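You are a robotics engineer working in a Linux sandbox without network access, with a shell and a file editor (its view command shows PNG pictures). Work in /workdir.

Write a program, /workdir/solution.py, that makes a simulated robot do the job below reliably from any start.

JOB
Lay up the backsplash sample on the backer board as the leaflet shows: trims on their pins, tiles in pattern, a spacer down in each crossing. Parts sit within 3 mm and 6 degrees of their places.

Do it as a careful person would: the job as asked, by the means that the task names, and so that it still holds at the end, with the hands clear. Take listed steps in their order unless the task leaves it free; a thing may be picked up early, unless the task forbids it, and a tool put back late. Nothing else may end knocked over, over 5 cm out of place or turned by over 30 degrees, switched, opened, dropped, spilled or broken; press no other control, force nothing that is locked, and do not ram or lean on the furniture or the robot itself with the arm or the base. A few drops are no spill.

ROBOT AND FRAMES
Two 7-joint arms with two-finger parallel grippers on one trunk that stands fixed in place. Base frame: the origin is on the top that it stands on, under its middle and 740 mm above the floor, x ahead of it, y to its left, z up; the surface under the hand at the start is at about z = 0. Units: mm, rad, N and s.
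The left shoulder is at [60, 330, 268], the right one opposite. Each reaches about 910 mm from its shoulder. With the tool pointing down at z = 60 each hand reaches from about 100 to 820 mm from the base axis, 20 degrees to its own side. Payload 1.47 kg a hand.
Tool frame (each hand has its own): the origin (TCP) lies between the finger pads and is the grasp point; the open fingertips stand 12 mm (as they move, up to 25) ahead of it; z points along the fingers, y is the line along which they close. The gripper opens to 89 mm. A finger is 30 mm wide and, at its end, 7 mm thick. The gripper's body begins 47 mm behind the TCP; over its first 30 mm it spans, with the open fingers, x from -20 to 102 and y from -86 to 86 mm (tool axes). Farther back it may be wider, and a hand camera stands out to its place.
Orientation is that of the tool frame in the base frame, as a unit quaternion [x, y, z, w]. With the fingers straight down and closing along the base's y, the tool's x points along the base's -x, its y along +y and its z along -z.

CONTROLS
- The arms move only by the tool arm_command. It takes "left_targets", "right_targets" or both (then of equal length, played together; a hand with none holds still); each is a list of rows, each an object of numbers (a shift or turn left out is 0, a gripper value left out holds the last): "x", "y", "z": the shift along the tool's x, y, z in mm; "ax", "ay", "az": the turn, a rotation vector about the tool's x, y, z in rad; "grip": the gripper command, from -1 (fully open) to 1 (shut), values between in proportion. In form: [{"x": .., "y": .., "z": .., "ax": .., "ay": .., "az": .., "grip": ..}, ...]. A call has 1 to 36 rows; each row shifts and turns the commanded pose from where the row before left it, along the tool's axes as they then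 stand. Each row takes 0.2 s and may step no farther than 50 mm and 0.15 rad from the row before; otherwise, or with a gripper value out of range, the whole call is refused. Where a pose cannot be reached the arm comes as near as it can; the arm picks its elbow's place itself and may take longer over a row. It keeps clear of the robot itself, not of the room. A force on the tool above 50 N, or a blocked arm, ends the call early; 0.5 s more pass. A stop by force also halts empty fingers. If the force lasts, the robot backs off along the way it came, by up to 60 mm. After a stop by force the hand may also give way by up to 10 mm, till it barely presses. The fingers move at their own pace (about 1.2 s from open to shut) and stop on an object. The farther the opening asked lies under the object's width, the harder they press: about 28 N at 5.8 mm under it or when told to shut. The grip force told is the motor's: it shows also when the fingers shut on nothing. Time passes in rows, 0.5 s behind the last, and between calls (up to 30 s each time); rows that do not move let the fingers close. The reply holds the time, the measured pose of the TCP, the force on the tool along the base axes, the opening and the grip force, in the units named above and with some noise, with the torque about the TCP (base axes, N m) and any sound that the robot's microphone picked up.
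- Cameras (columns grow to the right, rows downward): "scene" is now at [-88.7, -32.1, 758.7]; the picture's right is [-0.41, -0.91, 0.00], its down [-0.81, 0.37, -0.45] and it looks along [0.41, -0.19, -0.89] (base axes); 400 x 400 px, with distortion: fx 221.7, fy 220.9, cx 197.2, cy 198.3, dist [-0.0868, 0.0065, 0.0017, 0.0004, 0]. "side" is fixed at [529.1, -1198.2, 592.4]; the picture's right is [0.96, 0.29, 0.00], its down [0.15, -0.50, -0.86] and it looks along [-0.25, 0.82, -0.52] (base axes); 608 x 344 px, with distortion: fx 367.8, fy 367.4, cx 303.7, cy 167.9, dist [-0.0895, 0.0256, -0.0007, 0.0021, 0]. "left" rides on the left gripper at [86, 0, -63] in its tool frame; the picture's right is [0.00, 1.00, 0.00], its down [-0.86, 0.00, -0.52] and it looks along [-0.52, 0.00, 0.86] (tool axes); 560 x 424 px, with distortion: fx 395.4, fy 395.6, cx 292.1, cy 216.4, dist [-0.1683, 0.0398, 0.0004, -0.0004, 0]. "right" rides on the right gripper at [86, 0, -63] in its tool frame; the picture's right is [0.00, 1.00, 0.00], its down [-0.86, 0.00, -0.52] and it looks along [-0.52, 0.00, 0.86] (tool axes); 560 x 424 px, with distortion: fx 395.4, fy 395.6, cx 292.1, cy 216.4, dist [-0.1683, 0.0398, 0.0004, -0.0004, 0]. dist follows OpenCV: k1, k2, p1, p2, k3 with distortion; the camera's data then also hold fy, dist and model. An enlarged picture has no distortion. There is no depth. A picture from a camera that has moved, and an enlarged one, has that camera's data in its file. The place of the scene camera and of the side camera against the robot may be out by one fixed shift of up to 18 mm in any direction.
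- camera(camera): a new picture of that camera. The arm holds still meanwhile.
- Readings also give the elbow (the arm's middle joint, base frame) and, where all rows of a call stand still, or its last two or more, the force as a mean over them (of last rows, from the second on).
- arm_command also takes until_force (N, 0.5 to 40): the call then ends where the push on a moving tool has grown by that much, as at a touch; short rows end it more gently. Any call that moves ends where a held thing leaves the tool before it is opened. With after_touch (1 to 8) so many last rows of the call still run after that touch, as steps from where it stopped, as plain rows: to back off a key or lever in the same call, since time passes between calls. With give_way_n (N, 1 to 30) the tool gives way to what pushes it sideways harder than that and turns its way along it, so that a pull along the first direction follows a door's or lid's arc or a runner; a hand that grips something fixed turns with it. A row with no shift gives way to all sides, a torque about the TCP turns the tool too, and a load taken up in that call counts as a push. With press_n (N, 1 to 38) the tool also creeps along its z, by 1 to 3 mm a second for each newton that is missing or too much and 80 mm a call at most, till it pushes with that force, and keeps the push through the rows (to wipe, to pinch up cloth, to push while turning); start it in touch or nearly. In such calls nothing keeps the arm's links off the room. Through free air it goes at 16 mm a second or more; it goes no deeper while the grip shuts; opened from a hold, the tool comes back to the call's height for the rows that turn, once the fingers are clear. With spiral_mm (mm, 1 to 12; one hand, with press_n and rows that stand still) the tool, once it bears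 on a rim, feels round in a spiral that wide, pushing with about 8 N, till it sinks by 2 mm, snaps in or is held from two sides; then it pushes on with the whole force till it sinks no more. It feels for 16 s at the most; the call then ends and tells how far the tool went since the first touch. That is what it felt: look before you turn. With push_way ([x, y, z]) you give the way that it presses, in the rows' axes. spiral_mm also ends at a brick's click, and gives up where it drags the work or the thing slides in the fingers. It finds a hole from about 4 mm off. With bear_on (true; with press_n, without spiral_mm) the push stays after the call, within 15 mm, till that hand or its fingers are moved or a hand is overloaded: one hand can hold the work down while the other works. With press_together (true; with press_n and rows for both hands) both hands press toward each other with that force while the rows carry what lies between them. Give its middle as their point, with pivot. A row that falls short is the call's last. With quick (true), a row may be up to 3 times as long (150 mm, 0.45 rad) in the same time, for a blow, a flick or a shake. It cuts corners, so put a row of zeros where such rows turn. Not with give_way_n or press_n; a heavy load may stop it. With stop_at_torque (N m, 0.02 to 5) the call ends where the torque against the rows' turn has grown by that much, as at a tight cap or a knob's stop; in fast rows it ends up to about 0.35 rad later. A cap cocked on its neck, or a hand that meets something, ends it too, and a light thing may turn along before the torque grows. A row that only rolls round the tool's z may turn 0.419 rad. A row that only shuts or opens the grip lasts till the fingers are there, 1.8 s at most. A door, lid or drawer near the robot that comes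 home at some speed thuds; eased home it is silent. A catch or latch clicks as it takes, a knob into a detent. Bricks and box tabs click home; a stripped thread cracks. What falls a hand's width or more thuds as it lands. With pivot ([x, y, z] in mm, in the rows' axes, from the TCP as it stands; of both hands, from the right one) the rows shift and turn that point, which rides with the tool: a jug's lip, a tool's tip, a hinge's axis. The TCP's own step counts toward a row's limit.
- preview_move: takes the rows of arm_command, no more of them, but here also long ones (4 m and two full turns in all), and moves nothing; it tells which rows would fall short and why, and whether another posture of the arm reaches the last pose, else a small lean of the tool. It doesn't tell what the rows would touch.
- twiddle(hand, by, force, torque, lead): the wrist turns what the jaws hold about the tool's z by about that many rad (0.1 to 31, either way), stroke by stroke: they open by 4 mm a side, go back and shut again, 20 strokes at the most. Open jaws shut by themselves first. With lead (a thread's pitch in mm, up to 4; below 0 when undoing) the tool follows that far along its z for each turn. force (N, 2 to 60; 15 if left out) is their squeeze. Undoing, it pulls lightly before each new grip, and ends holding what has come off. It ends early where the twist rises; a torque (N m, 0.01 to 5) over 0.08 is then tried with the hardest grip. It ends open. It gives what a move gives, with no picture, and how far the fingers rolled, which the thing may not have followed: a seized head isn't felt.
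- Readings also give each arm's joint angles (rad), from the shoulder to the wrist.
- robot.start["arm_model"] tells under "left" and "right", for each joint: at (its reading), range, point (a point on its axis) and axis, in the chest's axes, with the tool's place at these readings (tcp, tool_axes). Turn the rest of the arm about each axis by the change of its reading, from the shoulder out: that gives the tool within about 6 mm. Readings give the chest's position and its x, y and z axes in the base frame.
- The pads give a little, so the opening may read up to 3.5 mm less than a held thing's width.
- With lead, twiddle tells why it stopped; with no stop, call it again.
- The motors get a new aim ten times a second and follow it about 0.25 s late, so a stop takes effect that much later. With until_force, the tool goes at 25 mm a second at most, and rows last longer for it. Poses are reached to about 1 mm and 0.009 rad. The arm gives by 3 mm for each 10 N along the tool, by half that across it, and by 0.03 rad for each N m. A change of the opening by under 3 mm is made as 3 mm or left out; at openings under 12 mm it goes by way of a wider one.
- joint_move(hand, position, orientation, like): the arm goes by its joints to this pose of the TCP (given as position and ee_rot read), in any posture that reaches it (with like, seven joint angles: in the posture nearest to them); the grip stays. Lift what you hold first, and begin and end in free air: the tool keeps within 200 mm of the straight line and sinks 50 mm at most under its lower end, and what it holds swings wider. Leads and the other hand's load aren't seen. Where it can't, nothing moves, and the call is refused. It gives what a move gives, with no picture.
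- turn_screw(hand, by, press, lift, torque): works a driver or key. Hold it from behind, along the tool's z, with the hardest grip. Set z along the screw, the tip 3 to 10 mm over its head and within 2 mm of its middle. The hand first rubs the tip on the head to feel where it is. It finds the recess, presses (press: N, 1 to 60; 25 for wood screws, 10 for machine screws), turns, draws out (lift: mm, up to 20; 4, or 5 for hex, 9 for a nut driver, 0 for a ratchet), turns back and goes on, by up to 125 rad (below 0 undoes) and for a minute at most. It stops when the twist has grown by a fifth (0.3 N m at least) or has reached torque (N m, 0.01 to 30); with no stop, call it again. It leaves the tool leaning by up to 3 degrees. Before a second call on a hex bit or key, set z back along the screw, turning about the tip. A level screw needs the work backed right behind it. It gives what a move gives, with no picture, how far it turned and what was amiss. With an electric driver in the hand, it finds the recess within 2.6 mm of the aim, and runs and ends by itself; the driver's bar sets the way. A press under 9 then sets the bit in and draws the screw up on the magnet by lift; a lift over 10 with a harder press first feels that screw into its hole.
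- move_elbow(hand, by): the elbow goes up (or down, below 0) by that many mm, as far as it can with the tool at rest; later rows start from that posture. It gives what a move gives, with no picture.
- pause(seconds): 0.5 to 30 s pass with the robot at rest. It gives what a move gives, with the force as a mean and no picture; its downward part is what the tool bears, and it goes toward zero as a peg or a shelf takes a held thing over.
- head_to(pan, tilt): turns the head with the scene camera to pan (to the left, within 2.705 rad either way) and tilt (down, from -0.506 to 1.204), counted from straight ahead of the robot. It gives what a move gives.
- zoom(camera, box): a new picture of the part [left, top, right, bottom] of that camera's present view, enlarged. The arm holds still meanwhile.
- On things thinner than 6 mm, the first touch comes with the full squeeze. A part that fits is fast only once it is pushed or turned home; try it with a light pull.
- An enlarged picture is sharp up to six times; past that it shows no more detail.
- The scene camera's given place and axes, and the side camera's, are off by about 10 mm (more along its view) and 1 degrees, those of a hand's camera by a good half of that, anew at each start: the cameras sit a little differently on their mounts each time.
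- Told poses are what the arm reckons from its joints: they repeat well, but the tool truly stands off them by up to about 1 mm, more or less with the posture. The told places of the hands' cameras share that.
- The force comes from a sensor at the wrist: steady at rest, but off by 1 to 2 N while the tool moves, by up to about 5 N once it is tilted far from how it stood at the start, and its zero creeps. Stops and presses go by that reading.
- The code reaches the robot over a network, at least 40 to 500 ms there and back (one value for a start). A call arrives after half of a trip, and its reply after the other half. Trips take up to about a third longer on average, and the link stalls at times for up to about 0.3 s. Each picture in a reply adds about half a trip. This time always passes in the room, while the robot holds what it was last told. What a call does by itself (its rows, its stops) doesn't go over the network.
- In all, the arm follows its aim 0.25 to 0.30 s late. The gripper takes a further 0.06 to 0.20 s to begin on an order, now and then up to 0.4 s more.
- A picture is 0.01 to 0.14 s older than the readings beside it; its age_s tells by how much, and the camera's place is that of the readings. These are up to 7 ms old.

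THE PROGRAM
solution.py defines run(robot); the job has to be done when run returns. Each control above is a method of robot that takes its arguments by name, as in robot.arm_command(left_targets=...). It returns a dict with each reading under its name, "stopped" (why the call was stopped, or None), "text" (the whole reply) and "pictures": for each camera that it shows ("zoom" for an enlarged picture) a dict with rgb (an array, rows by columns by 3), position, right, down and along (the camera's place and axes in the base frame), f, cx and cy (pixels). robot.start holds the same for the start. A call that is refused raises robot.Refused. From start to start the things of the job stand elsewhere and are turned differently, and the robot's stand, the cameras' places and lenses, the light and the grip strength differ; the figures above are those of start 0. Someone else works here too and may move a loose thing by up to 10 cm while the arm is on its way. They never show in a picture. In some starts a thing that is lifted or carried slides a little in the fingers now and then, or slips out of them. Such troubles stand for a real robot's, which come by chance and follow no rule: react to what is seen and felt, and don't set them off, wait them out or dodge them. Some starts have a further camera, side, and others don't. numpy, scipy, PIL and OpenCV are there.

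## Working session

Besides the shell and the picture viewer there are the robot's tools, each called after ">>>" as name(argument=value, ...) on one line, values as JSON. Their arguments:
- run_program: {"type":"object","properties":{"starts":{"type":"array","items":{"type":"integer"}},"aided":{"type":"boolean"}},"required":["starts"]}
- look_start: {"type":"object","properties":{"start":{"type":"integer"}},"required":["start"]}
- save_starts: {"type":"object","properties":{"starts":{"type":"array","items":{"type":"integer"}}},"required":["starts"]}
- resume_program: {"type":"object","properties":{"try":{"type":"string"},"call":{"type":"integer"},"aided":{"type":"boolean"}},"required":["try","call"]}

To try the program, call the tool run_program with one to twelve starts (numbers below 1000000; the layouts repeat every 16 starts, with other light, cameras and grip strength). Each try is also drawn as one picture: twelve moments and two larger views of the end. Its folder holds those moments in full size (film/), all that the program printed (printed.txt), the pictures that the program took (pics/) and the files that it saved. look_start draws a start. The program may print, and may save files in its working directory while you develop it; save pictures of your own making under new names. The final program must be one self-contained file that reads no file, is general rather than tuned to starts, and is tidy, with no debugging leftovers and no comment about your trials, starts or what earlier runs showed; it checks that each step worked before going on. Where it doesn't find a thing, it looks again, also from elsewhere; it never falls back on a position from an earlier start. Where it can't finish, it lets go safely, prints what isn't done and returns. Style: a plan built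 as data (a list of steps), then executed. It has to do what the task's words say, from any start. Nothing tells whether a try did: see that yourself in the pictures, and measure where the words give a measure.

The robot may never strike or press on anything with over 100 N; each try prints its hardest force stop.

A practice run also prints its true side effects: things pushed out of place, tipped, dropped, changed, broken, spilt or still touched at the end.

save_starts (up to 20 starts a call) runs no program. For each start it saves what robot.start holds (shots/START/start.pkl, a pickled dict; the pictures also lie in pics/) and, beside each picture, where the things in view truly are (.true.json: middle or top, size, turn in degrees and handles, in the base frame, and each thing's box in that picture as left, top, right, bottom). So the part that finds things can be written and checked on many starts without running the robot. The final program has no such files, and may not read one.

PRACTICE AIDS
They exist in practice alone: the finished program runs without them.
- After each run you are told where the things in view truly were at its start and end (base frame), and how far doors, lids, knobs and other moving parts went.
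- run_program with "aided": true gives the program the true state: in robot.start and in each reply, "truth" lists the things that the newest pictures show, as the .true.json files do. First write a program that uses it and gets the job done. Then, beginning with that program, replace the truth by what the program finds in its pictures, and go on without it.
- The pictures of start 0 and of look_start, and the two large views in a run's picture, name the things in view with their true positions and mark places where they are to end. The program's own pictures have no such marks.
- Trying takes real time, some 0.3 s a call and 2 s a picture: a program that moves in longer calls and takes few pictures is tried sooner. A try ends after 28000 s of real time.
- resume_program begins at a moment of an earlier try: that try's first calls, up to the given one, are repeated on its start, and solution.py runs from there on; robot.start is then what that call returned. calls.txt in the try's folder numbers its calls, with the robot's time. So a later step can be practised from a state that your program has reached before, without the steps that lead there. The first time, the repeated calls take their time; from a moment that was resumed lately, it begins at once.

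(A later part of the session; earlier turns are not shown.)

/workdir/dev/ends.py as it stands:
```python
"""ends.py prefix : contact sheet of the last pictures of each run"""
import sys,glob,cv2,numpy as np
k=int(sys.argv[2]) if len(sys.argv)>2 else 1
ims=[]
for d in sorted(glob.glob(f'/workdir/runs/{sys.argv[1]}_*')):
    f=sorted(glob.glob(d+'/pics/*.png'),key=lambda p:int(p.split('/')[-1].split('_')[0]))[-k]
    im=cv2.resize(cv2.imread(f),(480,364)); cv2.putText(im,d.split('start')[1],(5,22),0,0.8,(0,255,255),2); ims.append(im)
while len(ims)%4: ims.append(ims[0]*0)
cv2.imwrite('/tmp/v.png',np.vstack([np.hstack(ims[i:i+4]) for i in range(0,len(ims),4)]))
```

```bash
cd /workdir; dev/R 038; grep -a "cpu [0-9][0-9][0-9]*\.\|c[0-9]*\] drag \|move_aside\|drag_clear" runs/038_start330/log.txt | cut -c1-200; python3 dev/ends.py 038 3
```

```text
== runs/038_start327 6 drags
[ 221.9 c106] SETBACK the right hand did not get where it was sent
0.65 0.44 0.97 0.65 0.66 0.63 0.73 0.77 0.96 0.68 1.01 0.95 0.56 0.30 0.58 1.05 0.53 0.18 0.35 0.44 
== runs/038_start328 3 drags
0.30 0.90 0.71 1.08 0.39 0.39 0.51 0.51 0.87 0.75 0.73 0.79 0.84 0.83 0.49 0.43 0.62 0.62 0.54 0.48 
== runs/038_start329 3 drags
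[  96.1 c52] travel FAILED right (-77.4,-150.9,315.0 y120.0) [ 2.23 -0.89  0.    2.49  0.    1.54  0.13] [cpu 12.46]
[  96.1 c52] travel FAILED right (-77.4,-150.9,315.0 y150.0) [ 2.23 -0.89  0.    2.49  0.    1.54 -0.39] [cpu 11.50]
0.45 0.96 0.85 0.20 0.49 0.71 0.54 0.75 0.67 0.83 0.41 0.64 0.63 0.46 0.66 1.34 0.53 0.36 0.38 0.39 
== runs/038_start330 10 drags
[ 210.3 c103] move_aside -> True [cpu 13.38]
[ 245.5 c132] SETBACK the white tile is not where it was
[ 722.8 c511] SETBACK a white tile lies otherwise than it seemed
[ 815.9 c566] travel FAILED right (43.3,120.5,100.0 y-52.1) [ 1.28  0.62  0.5   1.63  2.8  -0.97 -0.34] [cpu 10.48]
[ 828.1 c567] travel FAILED right (43.3,120.5,100.0 y-52.1) [ 1.28  0.62  0.5   1.63  2.8  -0.97 -0.34] [cpu 9.71]
[ 839.4 c568] travel FAILED right (43.3,120.5,100.0 y-52.1) [ 1.28  0.62  0.5   1.63  2.8  -0.97 -0.34] [cpu 10.14]
[ 839.4 c568] travel FAILED right (43.3,120.5,100.0 y-52.1) [ 1.28  0.62  0.5   1.63  2.8  -0.97 -0.34] [cpu 10.01]
[ 860.8 c569] travel FAILED right (43.3,120.5,100.0 y-52.1) [ 1.28  0.62  0.5   1.63  2.8  -0.97 -0.34] [cpu 9.98]
[ 860.8 c569] travel FAILED right (43.3,120.5,100.0 y-52.1) [ 1.28  0.62  0.5   1.63  2.8  -0.97 -0.34] [cpu 10.50]
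[ 883.0 c570] travel FAILED right (43.3,120.5,100.0 y-52.1) [ 1.28  0.62  0.5   1.63  2.8  -0.97 -0.34] [cpu 10.36]
[ 894.5 c571] travel FAILED right (43.3,120.5,100.0 y-52.1) [ 1.28  0.62  0.5   1.63  2.8  -0.97 -0.34] [cpu 9.94]
[ 906.2 c572] travel FAILED right (43.3,120.5,100.0 y-52.1) [ 1.28  0.62  0.5   1.63  2.8  -0.97 -0.34] [cpu 10.45]
[ 917.9 c573] travel FAILED right (43.3,120.5,100.0 y-52.1) [ 1.28  0.62  0.5   1.63  2.8  -0.97 -0.34] [cpu 9.64]
[ 928.9 c574] travel FAILED right (43.3,120.5,100.0 y-52.1) [ 1.28  0.62  0.5   1.63  2.8  -0.97 -0.34] [cpu 9.58]
[ 939.7 c575] travel FAILED right (43.3,120.5,100.0 y-52.1) [ 1.28  0.62  0.5   1.63  2.8  -0.97 -0.34] [cpu 9.75]
[ 950.8 c576] travel FAILED right (43.3,120.5,100.0 y-52.1) [ 1.28  0.62  0.5   1.63  2.8  -0.97 -0.34] [cpu 9.58]
0.50 0.29 0.83 0.78 0.49 0.68 0.98 0.61 1.07 1.25 0.97 0.67 0.91 0.22 0.53 0.53 0.46 0.61 0.97 1.09 
== runs/038_start332 2 drags
[ 151.5 c73] SETBACK the trim is not where it was
[ 285.9 c162] SETBACK the right hand did not get where it was sent
[ 368.1 c225] SETBACK the white tile does not go down
[ 852.9 c557] move_aside -> True [cpu 0.87]
[ 878.5 c570] SETBACK the left hand did not get where it was sent
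0.42 0.30 0.68 0.12 0.05 0.64 0.87 0.23 0.64 0.80 0.38 0.91 0.56 0.44 0.73 0.56 0.13 0.26 1.21 0.69 
== runs/038_start333 4 drags
0.39 0.80 0.90 1.00 0.44 0.22 0.96 0.95 0.87 0.87 0.63 0.39 0.90 0.37 0.32 0.63 0.65 0.58 0.45 0.55 
== runs/038_start334 10 drags
[ 143.4 c76] SETBACK the fallen trim is not where it was
[ 753.9 c584] doubtful_steps DOUBT ['middle blue liner of row 3'] [cpu 2.97]
0.53 0.22 0.79 0.46 0.38 0.55 0.85 0.73 0.49 0.59 1.83 0.29 0.35 0.47 0.91 0.52 1.07 0.36 0.51 0.49 
== runs/038_start335 4 drags
[ 120.7 c66] SETBACK the trim has moved
[ 192.4 c118] SETBACK the right hand did not get where it was sent
0.65 0.20 0.98 0.88 0.47 0.91 0.33 0.85 0.51 0.17 0.70 0.39 0.63 0.77 0.63 0.60 0.58 0.48 0.51 0.35 
== runs/038_start337 2 drags
[ 197.1 c103] SETBACK the white tile is not where it was
[ 786.5 c487] move_aside -> True [cpu 37.99]
0.38 0.86 0.64 0.79 0.51 0.63 0.30 0.93 0.97 0.66 0.51 0.55 0.53 0.49 0.22 0.42 0.53 0.58 1.08 0.78 
== runs/038_start339 5 drags
[ 856.0 c527] move_aside -> True [cpu 0.94]
0.47 0.63 0.94 0.37 0.44 0.65 0.79 0.33 0.70 0.55 0.29 0.94 1.08 0.68 0.59 0.94 1.23 0.41 0.41 0.81 
== runs/038_start341 14 drags
[ 135.4 c69] SETBACK the trim is not where it was
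0.50 0.41 0.64 0.62 0.19 0.33 0.49 0.89 1.07 0.42 0.82 1.04 0.64 0.42 0.59 0.37 0.33 0.23 0.56 0.18 
== runs/038_start357 7 drags
[ 182.0 c83] travel FAILED left (-3.6,175.1,101.5 y-124.1 tilt0.0,20.1) [ 1.93 -0.6   0.1   2.93  0.    1.15 -0.16] [cpu 12.26]
[ 656.8 c375] SETBACK the blue liner is not where it was
0.44 0.41 0.10 0.73 0.28 0.46 0.98 0.15 0.85 0.36 0.78 0.37 0.67 0.23 0.77 0.46 0.41 0.21 0.44 0.37 
        white tile (25.8,455.5,0.0 y163.6) from 465 [cpu 13.18]
[ 139.0 c76] move_aside -> False [cpu 10.10]
[ 162.6 c83] drag trim [-28.41   9.65] (221.3,-342.0,41.5 y-1.0 tilt-0.0,20.1)
[ 169.2 c88] drag_clear -> True [cpu 2.80]
[ 210.3 c103] move_aside -> True [cpu 13.38]
[ 237.4 c123] lay ===== right trim: (169.2,3.2,12.0 y89.8) misfit 0.29 [cpu 31.82]
[ 557.8 c382] drag blue liner [0.1  1.51] (353.4,223.5,48.6 y-93.9)
[ 565.1 c390] drag blue liner [-0.8  -2.09] (355.7,222.8,48.6 y-94.8)
[ 615.4 c435] drag blue liner [0.4  1.84] (335.4,8.1,48.6 y85.0)
[ 622.7 c443] drag blue liner [0.5  1.96] (335.8,8.0,48.6 y85.0)
[ 630.1 c451] drag blue liner [-1.03 -2.45] (338.4,6.8,48.6 y85.0)
[ 688.6 c496] drag blue liner [ 0.96 -1.2 ] (346.6,116.1,48.6 y85.8)
[ 722.8 c510] enter 64 routes -> right cost 4.5 (53.3,127.3,100.0 y-51.9) (53.3,127.3,24.1 y-51.9) (53.3,127.3,69.1 y-51.9) (409.0,188.8,69.1 y-94.7) (409.0,188.8,51.1 y-94.7) (409.0,188.8,36.1 y-94.7
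[ 815.9 c566] travel FAILED right (43.3,120.5,100.0 y-52.1) [ 1.28  0.62  0.5   1.63  2.8  -0.97 -0.34] [cpu 10.48]
[ 828.1 c567] enter 32 routes -> NONE [cpu 21.31]
[ 839.4 c568] travel FAILED right (43.3,120.5,100.0 y-52.1) [ 1.28  0.62  0.5   1.63  2.8  -0.97 -0.34] [cpu 10.14]
[ 839.4 c568] travel FAILED right (43.3,120.5,100.0 y-52.1) [ 1.28  0.62  0.5   1.63  2.8  -0.97 -0.34] [cpu 10.01]
[ 860.8 c569] travel FAILED right (43.3,120.5,100.0 y-52.1) [ 1.28  0.62  0.5   1.63  2.8  -0.97 -0.34] [cpu 10.50]
[ 860.8 c569] enter 32 routes -> NONE [cpu 41.25]
[ 883.0 c570] travel FAILED right (43.3,120.5,100.0 y-52.1) [ 1.28  0.62  0.5   1.63  2.8  -0.97 -0.34] [cpu 10.36]
[ 906.2 c572] travel FAILED right (43.3,120.5,100.0 y-52.1) [ 1.28  0.62  0.5   1.63  2.8  -0.97 -0.34] [cpu 10.45]
[ 917.9 c573] enter 32 routes -> NONE [cpu 41.05]
[ 961.6 c577] enter 32 routes -> NONE [cpu 39.12]
[ 972.5 c578] travel FAILED right (43.3,120.5,100.0 y-52.1) [ 1.28  0.62  0.5   1.63  2.8  -0.97 -0.34] [cpu 10.00]
[ 983.8 c579] enter 32 routes -> NONE [cpu 20.26]
[1006.4 c581] enter 32 routes -> NONE [cpu 20.13]
[1029.8 c583] enter 32 routes -> NONE [cpu 20.28]
[1041.1 c584] travel FAILED right (43.3,120.5,100.0 y-52.1) [ 1.28  0.62  0.5   1.63  2.8  -0.97 -0.34] [cpu 10.35]
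[1052.7 c585] travel FAILED right (43.3,120.5,100.0 y-52.1) [ 1.28  0.62  0.5   1.63  2.8  -0.97 -0.34] [cpu 10.11]
[1052.7 c585] enter 32 routes -> NONE [cpu 20.88]
[1081.8 c587] travel FAILED right (43.3,120.5,100.0 y-52.1) [ 1.28  0.62  0.5   1.63  2.8  -0.97 -0.34] [cpu 10.22]
[1104.3 c589] enter 32 routes -> NONE [cpu 40.39]
[1148.3 c593] enter 32 routes -> NONE [cpu 39.26]
[1179.8 c595] enter 32 routes -> NONE [cpu 38.55]
[1211.2 c597] enter 32 routes -> NONE [cpu 19.49]
[1242.7 c599] enter 32 routes -> NONE [cpu 38.30]
[1273.6 c601] travel FAILED right (43.3,120.5,100.0 y-52.1) [ 1.28  0.62  0.5   1.63  2.8  -0.97 -0.34] [cpu 10.07]
[1273.6 c601] enter 32 routes -> NONE [cpu 20.06]
[1295.9 c603] travel FAILED right (43.3,120.5,100.0 y-52.1) [ 1.28  0.62  0.5   1.63  2.8  -0.97 -0.34] [cpu 10.25]
[1295.9 c603] enter 32 routes -> NONE [cpu 20.32]
[1318.8 c605] enter 32 routes -> NONE [cpu 20.30]
[1330.2 c606] travel FAILED right (43.3,120.5,100.0 y-52.1) [ 1.28  0.62  0.5   1.63  2.8  -0.97 -0.34] [cpu 10.37]
[1341.8 c607] travel FAILED right (43.3,120.5,100.0 y-52.1) [ 1.28  0.62  0.5   1.63  2.8  -0.97 -0.34] [cpu 10.00]
[1341.8 c607] enter 32 routes -> NONE [cpu 21.01]
[1353.6 c608] travel FAILED right (43.3,120.5,100.0 y-52.1) [ 1.28  0.62  0.5   1.63  2.8  -0.97 -0.34] [cpu 10.60]
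[1353.6 c608] travel FAILED right (43.3,120.5,100.0 y-52.1) [ 1.28  0.62  0.5   1.63  2.8  -0.97 -0.34] [cpu 10.02]
[1375.5 c609] travel FAILED right (43.3,120.5,100.0 y-52.1) [ 1.28  0.62  0.5   1.63  2.8  -0.97 -0.34] [cpu 10.37]
[1375.5 c609] travel FAILED right (43.3,120.5,100.0 y-52.1) [ 1.28  0.62  0.5   1.63  2.8  -0.97 -0.34] [cpu 10.65]
[1375.5 c609] enter 32 routes -> NONE [cpu 42.41]
[1409.1 c611] travel FAILED right (43.3,120.5,100.0 y-52.1) [ 1.28  0.62  0.5   1.63  2.8  -0.97 -0.34] [cpu 10.01]
[1431.5 c613] enter 32 routes -> NONE [cpu 39.61]
[1452.8 c615] enter 32 routes -> NONE [cpu 19.86]
[1486.1 c618] travel FAILED right (43.3,120.5,100.0 y-52.1) [ 1.28  0.62  0.5   1.63  2.8  -0.97 -0.34] [cpu 10.11]
[1497.5 c619] travel FAILED right (43.3,120.5,100.0 y-52.1) [ 1.28  0.62  0.5   1.63  2.8  -0.97 -0.34] [cpu 10.30]
[1497.5 c619] enter 32 routes -> NONE [cpu 40.52]
[1530.9 c622] travel FAILED right (43.3,120.5,100.0 y-52.1) [ 1.28  0.62  0.5   1.63  2.8  -0.97 -0.34] [cpu 10.07]
[1542.4 c623] enter 32 routes -> NONE [cpu 39.38]
[1574.0 c625] enter 32 routes -> NONE [cpu 39.23]
[1615.3 c627] travel FAILED right (43.3,120.5,100.0 y-52.1) [ 1.28  0.62  0.5   1.63  2.8  -0.97 -0.34] [cpu 10.18]
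[1615.3 c627] enter 32 routes -> NONE [cpu 39.57]
[1636.6 c628] travel FAILED right (43.3,120.5,100.0 y-52.1) [ 1.28  0.62  0.5   1.63  2.8  -0.97 -0.34] [cpu 10.59]
[1648.7 c629] travel FAILED right (43.3,120.5,100.0 y-52.1) [ 1.28  0.62  0.5   1.63  2.8  -0.97 -0.34] [cpu 10.32]
[1671.6 c631] travel FAILED right (43.3,120.5,100.0 y-52.1) [ 1.28  0.62  0.5   1.63  2.8  -0.97 -0.34] [cpu 10.12]
[1671.6 c631] enter 32 routes -> NONE [cpu 41.68]
[1683.1 c632] travel FAILED right (43.3,120.5,100.0 y-52.1) [ 1.28  0.62  0.5   1.63  2.8  -0.97 -0.34] [cpu 10.75]
[1695.2 c633] enter 32 routes -> NONE [cpu 21.07]
[1706.5 c634] travel FAILED right (43.3,120.5,100.0 y-52.1) [ 1.28  0.62  0.5   1.63  2.8  -0.97 -0.34] [cpu 10.52]
[1706.5 c634] travel FAILED right (43.3,120.5,100.0 y-52.1) [ 1.28  0.62  0.5   1.63  2.8  -0.97 -0.34] [cpu 10.72]
[1729.1 c635] travel FAILED right (43.3,120.5,100.0 y-52.1) [ 1.28  0.62  0.5   1.63  2.8  -0.97 -0.34] [cpu 10.52]
[1729.1 c635] travel FAILED right (43.3,120.5,100.0 y-52.1) [ 1.28  0.62  0.5   1.63  2.8  -0.97 -0.34] [cpu 10.21]
[1729.1 c635] enter 32 routes -> NONE [cpu 42.78]
[1751.5 c636] travel FAILED right (43.3,120.5,100.0 y-52.1) [ 1.28  0.62  0.5   1.63  2.8  -0.97 -0.34] [cpu 10.22]
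[1751.5 c636] travel FAILED right (43.3,120.5,100.0 y-52.1) [ 1.28  0.62  0.5   1.63  2.8  -0.97 -0.34] [cpu 10.23]
[1773.3 c637] travel FAILED right (43.3,120.5,100.0 y-52.1) [ 1.28  0.62  0.5   1.63  2.8  -0.97 -0.34] [cpu 10.28]
[1773.3 c637] travel FAILED right (43.3,120.5,100.0 y-52.1) [ 1.28  0.62  0.5   1.63  2.8  -0.97 -0.34] [cpu 10.36]
[1773.3 c637] enter 32 routes -> NONE [cpu 41.82]
[1795.5 c638] travel FAILED right (43.3,120.5,100.0 y-52.1) [ 1.28  0.62  0.5   1.63  2.8  -0.97 -0.34] [cpu 11.18]
[1808.2 c639] travel FAILED right (43.3,120.5,100.0 y-52.1) [ 1.28  0.62  0.5   1.63  2.8  -0.97 -0.34] [cpu 11.66]
[1821.0 c640] travel FAILED right (43.3,120.5,100.0 y-52.1) [ 1.28  0.62  0.5   1.63  2.8  -0.97 -0.34] [cpu 10.94]
[1833.2 c641] travel FAILED right (43.3,120.5,100.0 y-52.1) [ 1.28  0.62  0.5   1.63  2.8  -0.97 -0.34] [cpu 10.71]
[1833.2 c641] enter 32 routes -> NONE [cpu 45.31]
[1845.5 c642] travel FAILED right (43.3,120.5,100.0 y-52.1) [ 1.28  0.62  0.5   1.63  2.8  -0.97 -0.34] [cpu 10.10]
[1866.4 c643] travel FAILED right (43.3,120.5,100.0 y-52.1) [ 1.28  0.62  0.5   1.63  2.8  -0.97 -0.34] [cpu 10.98]
[1866.4 c643] travel FAILED right (43.3,120.5,100.0 y-52.1) [ 1.28  0.62  0.5   1.63  2.8  -0.97 -0.34] [cpu 10.22]
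[1866.4 c643] enter 32 routes -> NONE [cpu 41.66]
[1889.5 c644] travel FAILED right (43.3,120.5,100.0 y-52.1) [ 1.28  0.62  0.5   1.63  2.8  -0.97 -0.34] [cpu 10.35]
[1889.5 c644] travel FAILED right (43.3,120.5,100.0 y-52.1) [ 1.28  0.62  0.5   1.63  2.8  -0.97 -0.34] [cpu 10.23]
[1911.5 c645] travel FAILED right (43.3,120.5,100.0 y-52.1) [ 1.28  0.62  0.5   1.63  2.8  -0.97 -0.34] [cpu 10.12]
[1911.5 c645] travel FAILED right (43.3,120.5,100.0 y-52.1) [ 1.28  0.62  0.5   1.63  2.8  -0.97 -0.34] [cpu 10.32]
[1911.5 c645] enter 32 routes -> NONE [cpu 41.82]
[1933.5 c646] travel FAILED right (43.3,120.5,100.0 y-52.1) [ 1.28  0.62  0.5   1.63  2.8  -0.97 -0.34] [cpu 10.70]
[1945.4 c647] travel FAILED right (43.3,120.5,100.0 y-52.1) [ 1.28  0.62  0.5   1.63  2.8  -0.97 -0.34] [cpu 10.55]
[1957.2 c648] travel FAILED right (43.3,120.5,100.0 y-52.1) [ 1.28  0.62  0.5   1.63  2.8  -0.97 -0.34] [cpu 10.13]
[1968.5 c649] enter 32 routes -> NONE [cpu 41.75]
[1979.6 c650] travel FAILED right (43.3,120.5,100.0 y-52.1) [ 1.28  0.62  0.5   1.63  2.8  -0.97 -0.34] [cpu 10.14]
[2001.0 c651] travel FAILED right (43.3,120.5,100.0 y-52.1) [ 1.28  0.62  0.5   1.63  2.8  -0.97 -0.34] [cpu 10.17]
[2001.0 c651] enter 32 routes -> NONE [cpu 40.73]
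[2043.2 c653] travel FAILED right (43.3,120.5,100.0 y-52.1) [ 1.28  0.62  0.5   1.63  2.8  -0.97 -0.34] [cpu 10.32]
[2043.2 c653] travel FAILED right (43.3,120.5,100.0 y-52.1) [ 1.28  0.62  0.5   1.63  2.8  -0.97 -0.34] [cpu 10.99]
[2043.2 c653] enter 32 routes -> NONE [cpu 41.36]
[2066.8 c654] travel FAILED right (43.3,120.5,100.0 y-52.1) [ 1.28  0.62  0.5   1.63  2.8  -0.97 -0.34] [cpu 10.50]
[2088.6 c655] travel FAILED right (43.3,120.5,100.0 y-52.1) [ 1.28  0.62  0.5   1.63  2.8  -0.97 -0.34] [cpu 10.22]
[2088.6 c655] travel FAILED right (43.3,120.5,100.0 y-52.1) [ 1.28  0.62  0.5   1.63  2.8  -0.97 -0.34] [cpu 10.20]
[2088.6 c655] enter 32 routes -> NONE [cpu 41.59]
[2110.7 c656] travel FAILED right (43.3,120.5,100.0 y-52.1) [ 1.28  0.62  0.5   1.63  2.8  -0.97 -0.34] [cpu 10.36]
[2132.3 c657] travel FAILED right (43.3,120.5,100.0 y-52.1) [ 1.28  0.62  0.5   1.63  2.8  -0.97 -0.34] [cpu 10.09]
[2132.3 c657] travel FAILED right (43.3,120.5,100.0 y-52.1) [ 1.28  0.62  0.5   1.63  2.8  -0.97 -0.34] [cpu 10.18]
[2132.3 c657] enter 32 routes -> NONE [cpu 41.16]
[2154.5 c658] travel FAILED right (43.3,120.5,100.0 y-52.1) [ 1.28  0.62  0.5   1.63  2.8  -0.97 -0.34] [cpu 10.91]
[2154.5 c658] travel FAILED right (43.3,120.5,100.0 y-52.1) [ 1.28  0.62  0.5   1.63  2.8  -0.97 -0.34] [cpu 10.66]
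[2177.5 c659] travel FAILED right (43.3,120.5,100.0 y-52.1) [ 1.28  0.62  0.5   1.63  2.8  -0.97 -0.34] [cpu 11.86]
[2177.5 c659] travel FAILED right (43.3,120.5,100.0 y-52.1) [ 1.28  0.62  0.5   1.63  2.8  -0.97 -0.34] [cpu 10.20]
[2177.5 c659] enter 32 routes -> NONE [cpu 44.40]
[2204.0 c660] travel FAILED right (43.3,120.5,100.0 y-52.1) [ 1.28  0.62  0.5   1.63  2.8  -0.97 -0.34] [cpu 10.68]
[2204.0 c660] travel FAILED right (43.3,120.5,100.0 y-52.1) [ 1.28  0.62  0.5   1.63  2.8  -0.97 -0.34] [cpu 10.18]
[2226.2 c661] travel FAILED right (43.3,120.5,100.0 y-52.1) [ 1.28  0.62  0.5   1.63  2.8  -0.97 -0.34] [cpu 10.08]
[2226.2 c661] travel FAILED right (43.3,120.5,100.0 y-52.1) [ 1.28  0.62  0.5   1.63  2.8  -0.97 -0.34] [cpu 10.46]
[2226.2 c661] enter 32 routes -> NONE [cpu 42.15]
[2269.2 c663] enter 32 routes -> NONE [cpu 38.31]
[2320.6 c667] travel FAILED right (43.3,120.5,100.0 y-52.1) [ 1.28  0.62  0.5   1.63  2.8  -0.97 -0.34] [cpu 10.11]
[2320.6 c667] enter 32 routes -> NONE [cpu 38.62]
[2353.8 c669] travel FAILED right (43.3,120.5,100.0 y-52.1) [ 1.28  0.62  0.5   1.63  2.8  -0.97 -0.34] [cpu 10.17]
[2353.8 c669] travel FAILED right (43.3,120.5,100.0 y-52.1) [ 1.28  0.62  0.5   1.63  2.8  -0.97 -0.34] [cpu 10.34]
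[2353.8 c669] enter 32 routes -> NONE [cpu 40.09]
[2375.9 c670] travel FAILED right (43.3,120.5,100.0 y-52.1) [ 1.28  0.62  0.5   1.63  2.8  -0.97 -0.34] [cpu 10.23]
[2396.9 c671] enter 32 routes -> NONE [cpu 38.28]
[2436.4 c673] travel FAILED right (43.3,120.5,100.0 y-52.1) [ 1.28  0.62  0.5   1.63  2.8  -0.97 -0.34] [cpu 10.92]
[2436.4 c673] travel FAILED right (43.3,120.5,100.0 y-52.1) [ 1.28  0.62  0.5   1.63  2.8  -0.97 -0.34] [cpu 10.16]
[2436.4 c673] enter 32 routes -> NONE [cpu 40.12]
[2481.5 c676] travel FAILED right (43.3,120.5,100.0 y-52.1) [ 1.28  0.62  0.5   1.63  2.8  -0.97 -0.34] [cpu 10.01]
[2492.7 c677] travel FAILED right (43.3,120.5,100.0 y-52.1) [ 1.28  0.62  0.5   1.63  2.8  -0.97 -0.34] [cpu 10.38]
[2492.7 c677] enter 32 routes -> NONE [cpu 40.77]
[2509.1 c678] travel FAILED right (43.3,120.5,100.0 y-52.1) [ 1.28  0.62  0.5   1.63  2.8  -0.97 -0.34] [cpu 10.88]
[2509.1 c678] travel FAILED right (43.3,120.5,100.0 y-52.1) [ 1.28  0.62  0.5   1.63  2.8  -0.97 -0.34] [cpu 10.11]
[2531.4 c679] travel FAILED right (43.3,120.5,100.0 y-52.1) [ 1.28  0.62  0.5   1.63  2.8  -0.97 -0.34] [cpu 10.33]
[2531.4 c679] travel FAILED right (43.3,120.5,100.0 y-52.1) [ 1.28  0.62  0.5   1.63  2.8  -0.97 -0.34] [cpu 10.08]
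[2531.4 c679] enter 32 routes -> NONE [cpu 42.12]
[2553.4 c680] travel FAILED right (43.3,120.5,100.0 y-52.1) [ 1.28  0.62  0.5   1.63  2.8  -0.97 -0.34] [cpu 10.53]
[2575.2 c681] travel FAILED right (43.3,120.5,100.0 y-52.1) [ 1.28  0.62  0.5   1.63  2.8  -0.97 -0.34] [cpu 10.18]
[2575.2 c681] enter 32 routes -> NONE [cpu 40.86]
[2628.8 c685] travel FAILED right (43.3,120.5,100.0 y-52.1) [ 1.28  0.62  0.5   1.63  2.8  -0.97 -0.34] [cpu 10.65]
[2628.8 c685] enter 32 routes -> NONE [cpu 40.04]
[2641.1 c686] travel FAILED right (43.3,120.5,100.0 y-52.1) [ 1.28  0.62  0.5   1.63  2.8  -0.97 -0.34] [cpu 10.17]
[2662.0 c687] enter 32 routes -> NONE [cpu 38.34]
[2682.2 c688] travel FAILED right (43.3,120.5,100.0 y-52.1) [ 1.28  0.62  0.5   1.63  2.8  -0.97 -0.34] [cpu 10.51]
[2693.9 c689] travel FAILED right (43.3,120.5,100.0 y-52.1) [ 1.28  0.62  0.5   1.63  2.8  -0.97 -0.34] [cpu 10.25]
[2693.9 c689] enter 32 routes -> NONE [cpu 21.19]
[2705.9 c690] travel FAILED right (43.3,120.5,100.0 y-52.1) [ 1.28  0.62  0.5   1.63  2.8  -0.97 -0.34] [cpu 10.17]
[2739.3 c693] enter 32 routes -> NONE [cpu 39.47]
[2751.3 c694] travel FAILED right (43.3,120.5,100.0 y-52.1) [ 1.28  0.62  0.5   1.63  2.8  -0.97 -0.34] [cpu 11.11]
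[2773.6 c695] travel FAILED right (43.3,120.5,100.0 y-52.1) [ 1.28  0.62  0.5   1.63  2.8  -0.97 -0.34] [cpu 10.20]
[2773.6 c695] enter 32 routes -> NONE [cpu 41.84]
[2795.6 c696] travel FAILED right (43.3,120.5,100.0 y-52.1) [ 1.28  0.62  0.5   1.63  2.8  -0.97 -0.34] [cpu 10.05]
[2816.7 c697] travel FAILED right (43.3,120.5,100.0 y-52.1) [ 1.28  0.62  0.5   1.63  2.8  -0.97 -0.34] [cpu 10.48]
[2816.7 c697] travel FAILED right (43.3,120.5,100.0 y-52.1) [ 1.28  0.62  0.5   1.63  2.8  -0.97 -0.34] [cpu 10.24]
[2816.7 c697] enter 32 routes -> NONE [cpu 41.16]
[2860.5 c699] travel FAILED right (43.3,120.5,100.0 y-52.1) [ 1.28  0.62  0.5   1.63  2.8  -0.97 -0.34] [cpu 10.67]
[2860.5 c699] travel FAILED right (43.3,120.5,100.0 y-52.1) [ 1.28  0.62  0.5   1.63  2.8  -0.97 -0.34] [cpu 11.07]
[2860.5 c699] enter 32 routes -> NONE [cpu 42.36]
[2884.1 c700] travel FAILED right (43.3,120.5,100.0 y-52.1) [ 1.28  0.62  0.5   1.63  2.8  -0.97 -0.34] [cpu 10.85]
[2896.2 c701] travel FAILED right (43.3,120.5,100.0 y-52.1) [ 1.28  0.62  0.5   1.63  2.8  -0.97 -0.34] [cpu 10.24]
[2907.7 c702] travel FAILED right (43.3,120.5,100.0 y-52.1) [ 1.28  0.62  0.5   1.63  2.8  -0.97 -0.34] [cpu 10.64]
[2919.6 c703] travel FAILED right (43.3,120.5,100.0 y-52.1) [ 1.28  0.62  0.5   1.63  2.8  -0.97 -0.34] [cpu 10.04]
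[2919.6 c703] enter 32 routes -> NONE [cpu 42.64]
[2932.3 c704] travel FAILED right (43.3,120.5,100.0 y-52.1) [ 1.28  0.62  0.5   1.63  2.8  -0.97 -0.34] [cpu 10.86]
[2944.4 c705] travel FAILED right (43.3,120.5,100.0 y-52.1) [ 1.28  0.62  0.5   1.63  2.8  -0.97 -0.34] [cpu 11.98]
[2957.8 c706] travel FAILED right (43.3,120.5,100.0 y-52.1) [ 1.28  0.62  0.5   1.63  2.8  -0.97 -0.34] [cpu 11.87]
[2970.9 c707] travel FAILED right (43.3,120.5,100.0 y-52.1) [ 1.28  0.62  0.5   1.63  2.8  -0.97 -0.34] [cpu 12.47]
[2970.9 c707] enter 32 routes -> NONE [cpu 48.00]
[2984.9 c708] travel FAILED right (43.3,120.5,100.0 y-52.1) [ 1.28  0.62  0.5   1.63  2.8  -0.97 -0.34] [cpu 12.85]
[2984.9 c708] travel FAILED right (43.3,120.5,100.0 y-52.1) [ 1.28  0.62  0.5   1.63  2.8  -0.97 -0.34] [cpu 12.55]
[3011.7 c709] travel FAILED right (43.3,120.5,100.0 y-52.1) [ 1.28  0.62  0.5   1.63  2.8  -0.97 -0.34] [cpu 11.87]
[3011.7 c709] travel FAILED right (43.3,120.5,100.0 y-52.1) [ 1.28  0.62  0.5   1.63  2.8  -0.97 -0.34] [cpu 11.83]
[3011.7 c709] enter 32 routes -> NONE [cpu 49.97]
[3037.1 c710] travel FAILED right (43.3,120.5,100.0 y-52.1) [ 1.28  0.62  0.5   1.63  2.8  -0.97 -0.34] [cpu 11.74]
[3050.2 c711] travel FAILED right (43.3,120.5,100.0 y-52.1) [ 1.28  0.62  0.5   1.63  2.8  -0.97 -0.34] [cpu 11.95]
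[3063.5 c712] travel FAILED right (43.3,120.5,100.0 y-52.1) [ 1.28  0.62  0.5   1.63  2.8  -0.97 -0.34] [cpu 12.39]
[3077.1 c713] travel FAILED right (43.3,120.5,100.0 y-52.1) [ 1.28  0.62  0.5   1.63  2.8  -0.97 -0.34] [cpu 11.96]
[3077.1 c713] enter 32 routes -> NONE [cpu 48.89]
[3090.7 c714] travel FAILED right (43.3,120.5,100.0 y-52.1) [ 1.28  0.62  0.5   1.63  2.8  -0.97 -0.34] [cpu 12.05]
[3104.0 c715] travel FAILED right (43.3,120.5,100.0 y-52.1) [ 1.28  0.62  0.5   1.63  2.8  -0.97 -0.34] [cpu 11.76]
[3117.0 c716] travel FAILED right (43.3,120.5,100.0 y-52.1) [ 1.28  0.62  0.5   1.63  2.8  -0.97 -0.34] [cpu 12.06]
[3130.3 c717] travel FAILED right (43.3,120.5,100.0 y-52.1) [ 1.28  0.62  0.5   1.63  2.8  -0.97 -0.34] [cpu 12.39]
[3130.3 c717] enter 32 routes -> NONE [cpu 49.20]
[3144.3 c718] travel FAILED right (43.3,120.5,100.0 y-52.1) [ 1.28  0.62  0.5   1.63  2.8  -0.97 -0.34] [cpu 11.55]
[3144.3 c718] travel FAILED right (43.3,120.5,100.0 y-52.1) [ 1.28  0.62  0.5   1.63  2.8  -0.97 -0.34] [cpu 11.93]
[3169.2 c719] travel FAILED right (43.3,120.5,100.0 y-52.1) [ 1.28  0.62  0.5   1.63  2.8  -0.97 -0.34] [cpu 11.60]
[3169.2 c719] travel FAILED right (43.3,120.5,100.0 y-52.1) [ 1.28  0.62  0.5   1.63  2.8  -0.97 -0.34] [cpu 11.95]
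[3169.2 c719] enter 32 routes -> NONE [cpu 47.91]
[3194.4 c720] travel FAILED right (43.3,120.5,100.0 y-52.1) [ 1.28  0.62  0.5   1.63  2.8  -0.97 -0.34] [cpu 11.73]
[3194.4 c720] travel FAILED right (43.3,120.5,100.0 y-52.1) [ 1.28  0.62  0.5   1.63  2.8  -0.97 -0.34] [cpu 11.24]
[3219.0 c721] travel FAILED right (43.3,120.5,100.0 y-52.1) [ 1.28  0.62  0.5   1.63  2.8  -0.97 -0.34] [cpu 11.42]
[3219.0 c721] travel FAILED right (43.3,120.5,100.0 y-52.1) [ 1.28  0.62  0.5   1.63  2.8  -0.97 -0.34] [cpu 11.34]
[3219.0 c721] enter 32 routes -> NONE [cpu 46.57]
[3243.4 c722] travel FAILED right (43.3,120.5,100.0 y-52.1) [ 1.28  0.62  0.5   1.63  2.8  -0.97 -0.34] [cpu 11.31]
[3243.4 c722] travel FAILED right (43.3,120.5,100.0 y-52.1) [ 1.28  0.62  0.5   1.63  2.8  -0.97 -0.34] [cpu 11.88]
[3268.0 c723] travel FAILED right (43.3,120.5,100.0 y-52.1) [ 1.28  0.62  0.5   1.63  2.8  -0.97 -0.34] [cpu 11.88]
[3268.0 c723] travel FAILED right (43.3,120.5,100.0 y-52.1) [ 1.28  0.62  0.5   1.63  2.8  -0.97 -0.34] [cpu 11.86]
[3268.0 c723] enter 32 routes -> NONE [cpu 47.78]
[3293.5 c724] travel FAILED right (43.3,120.5,100.0 y-52.1) [ 1.28  0.62  0.5   1.63  2.8  -0.97 -0.34] [cpu 11.42]
[3306.2 c725] travel FAILED right (43.3,120.5,100.0 y-52.1) [ 1.28  0.62  0.5   1.63  2.8  -0.97 -0.34] [cpu 12.07]
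[3319.5 c726] travel FAILED right (43.3,120.5,100.0 y-52.1) [ 1.28  0.62  0.5   1.63  2.8  -0.97 -0.34] [cpu 12.36]
[3333.1 c727] travel FAILED right (43.3,120.5,100.0 y-52.1) [ 1.28  0.62  0.5   1.63  2.8  -0.97 -0.34] [cpu 11.98]
[3333.1 c727] enter 32 routes -> NONE [cpu 48.73]
[3333.1 c727] move_aside -> False [cpu 2328.10]
[3364.4 c736] drag white tile [ 1.93 44.96] (23.8,143.9,38.5 y37.9 tilt0.0,20.1)
[3371.4 c741] drag_clear -> True [cpu 5.95]
[3409.4 c773] lay ===== right white tile of row 4: (108.5,75.9,12.0 y0.3) misfit 0.91 [cpu 2356.73]
[3615.6 c922] move_aside -> False [cpu 0.02]
[3627.5 c931] drag spacer [ 12.99 -43.08] (573.6,-134.1,57.5 y-144.5 tilt0.0,20.1)
[3652.2 c945] move_aside -> False [cpu 0.02]
[3663.1 c952] drag spacer [ 10.9  -43.66] (576.1,-134.8,57.5 y-148.1 tilt-0.0,20.1)
```

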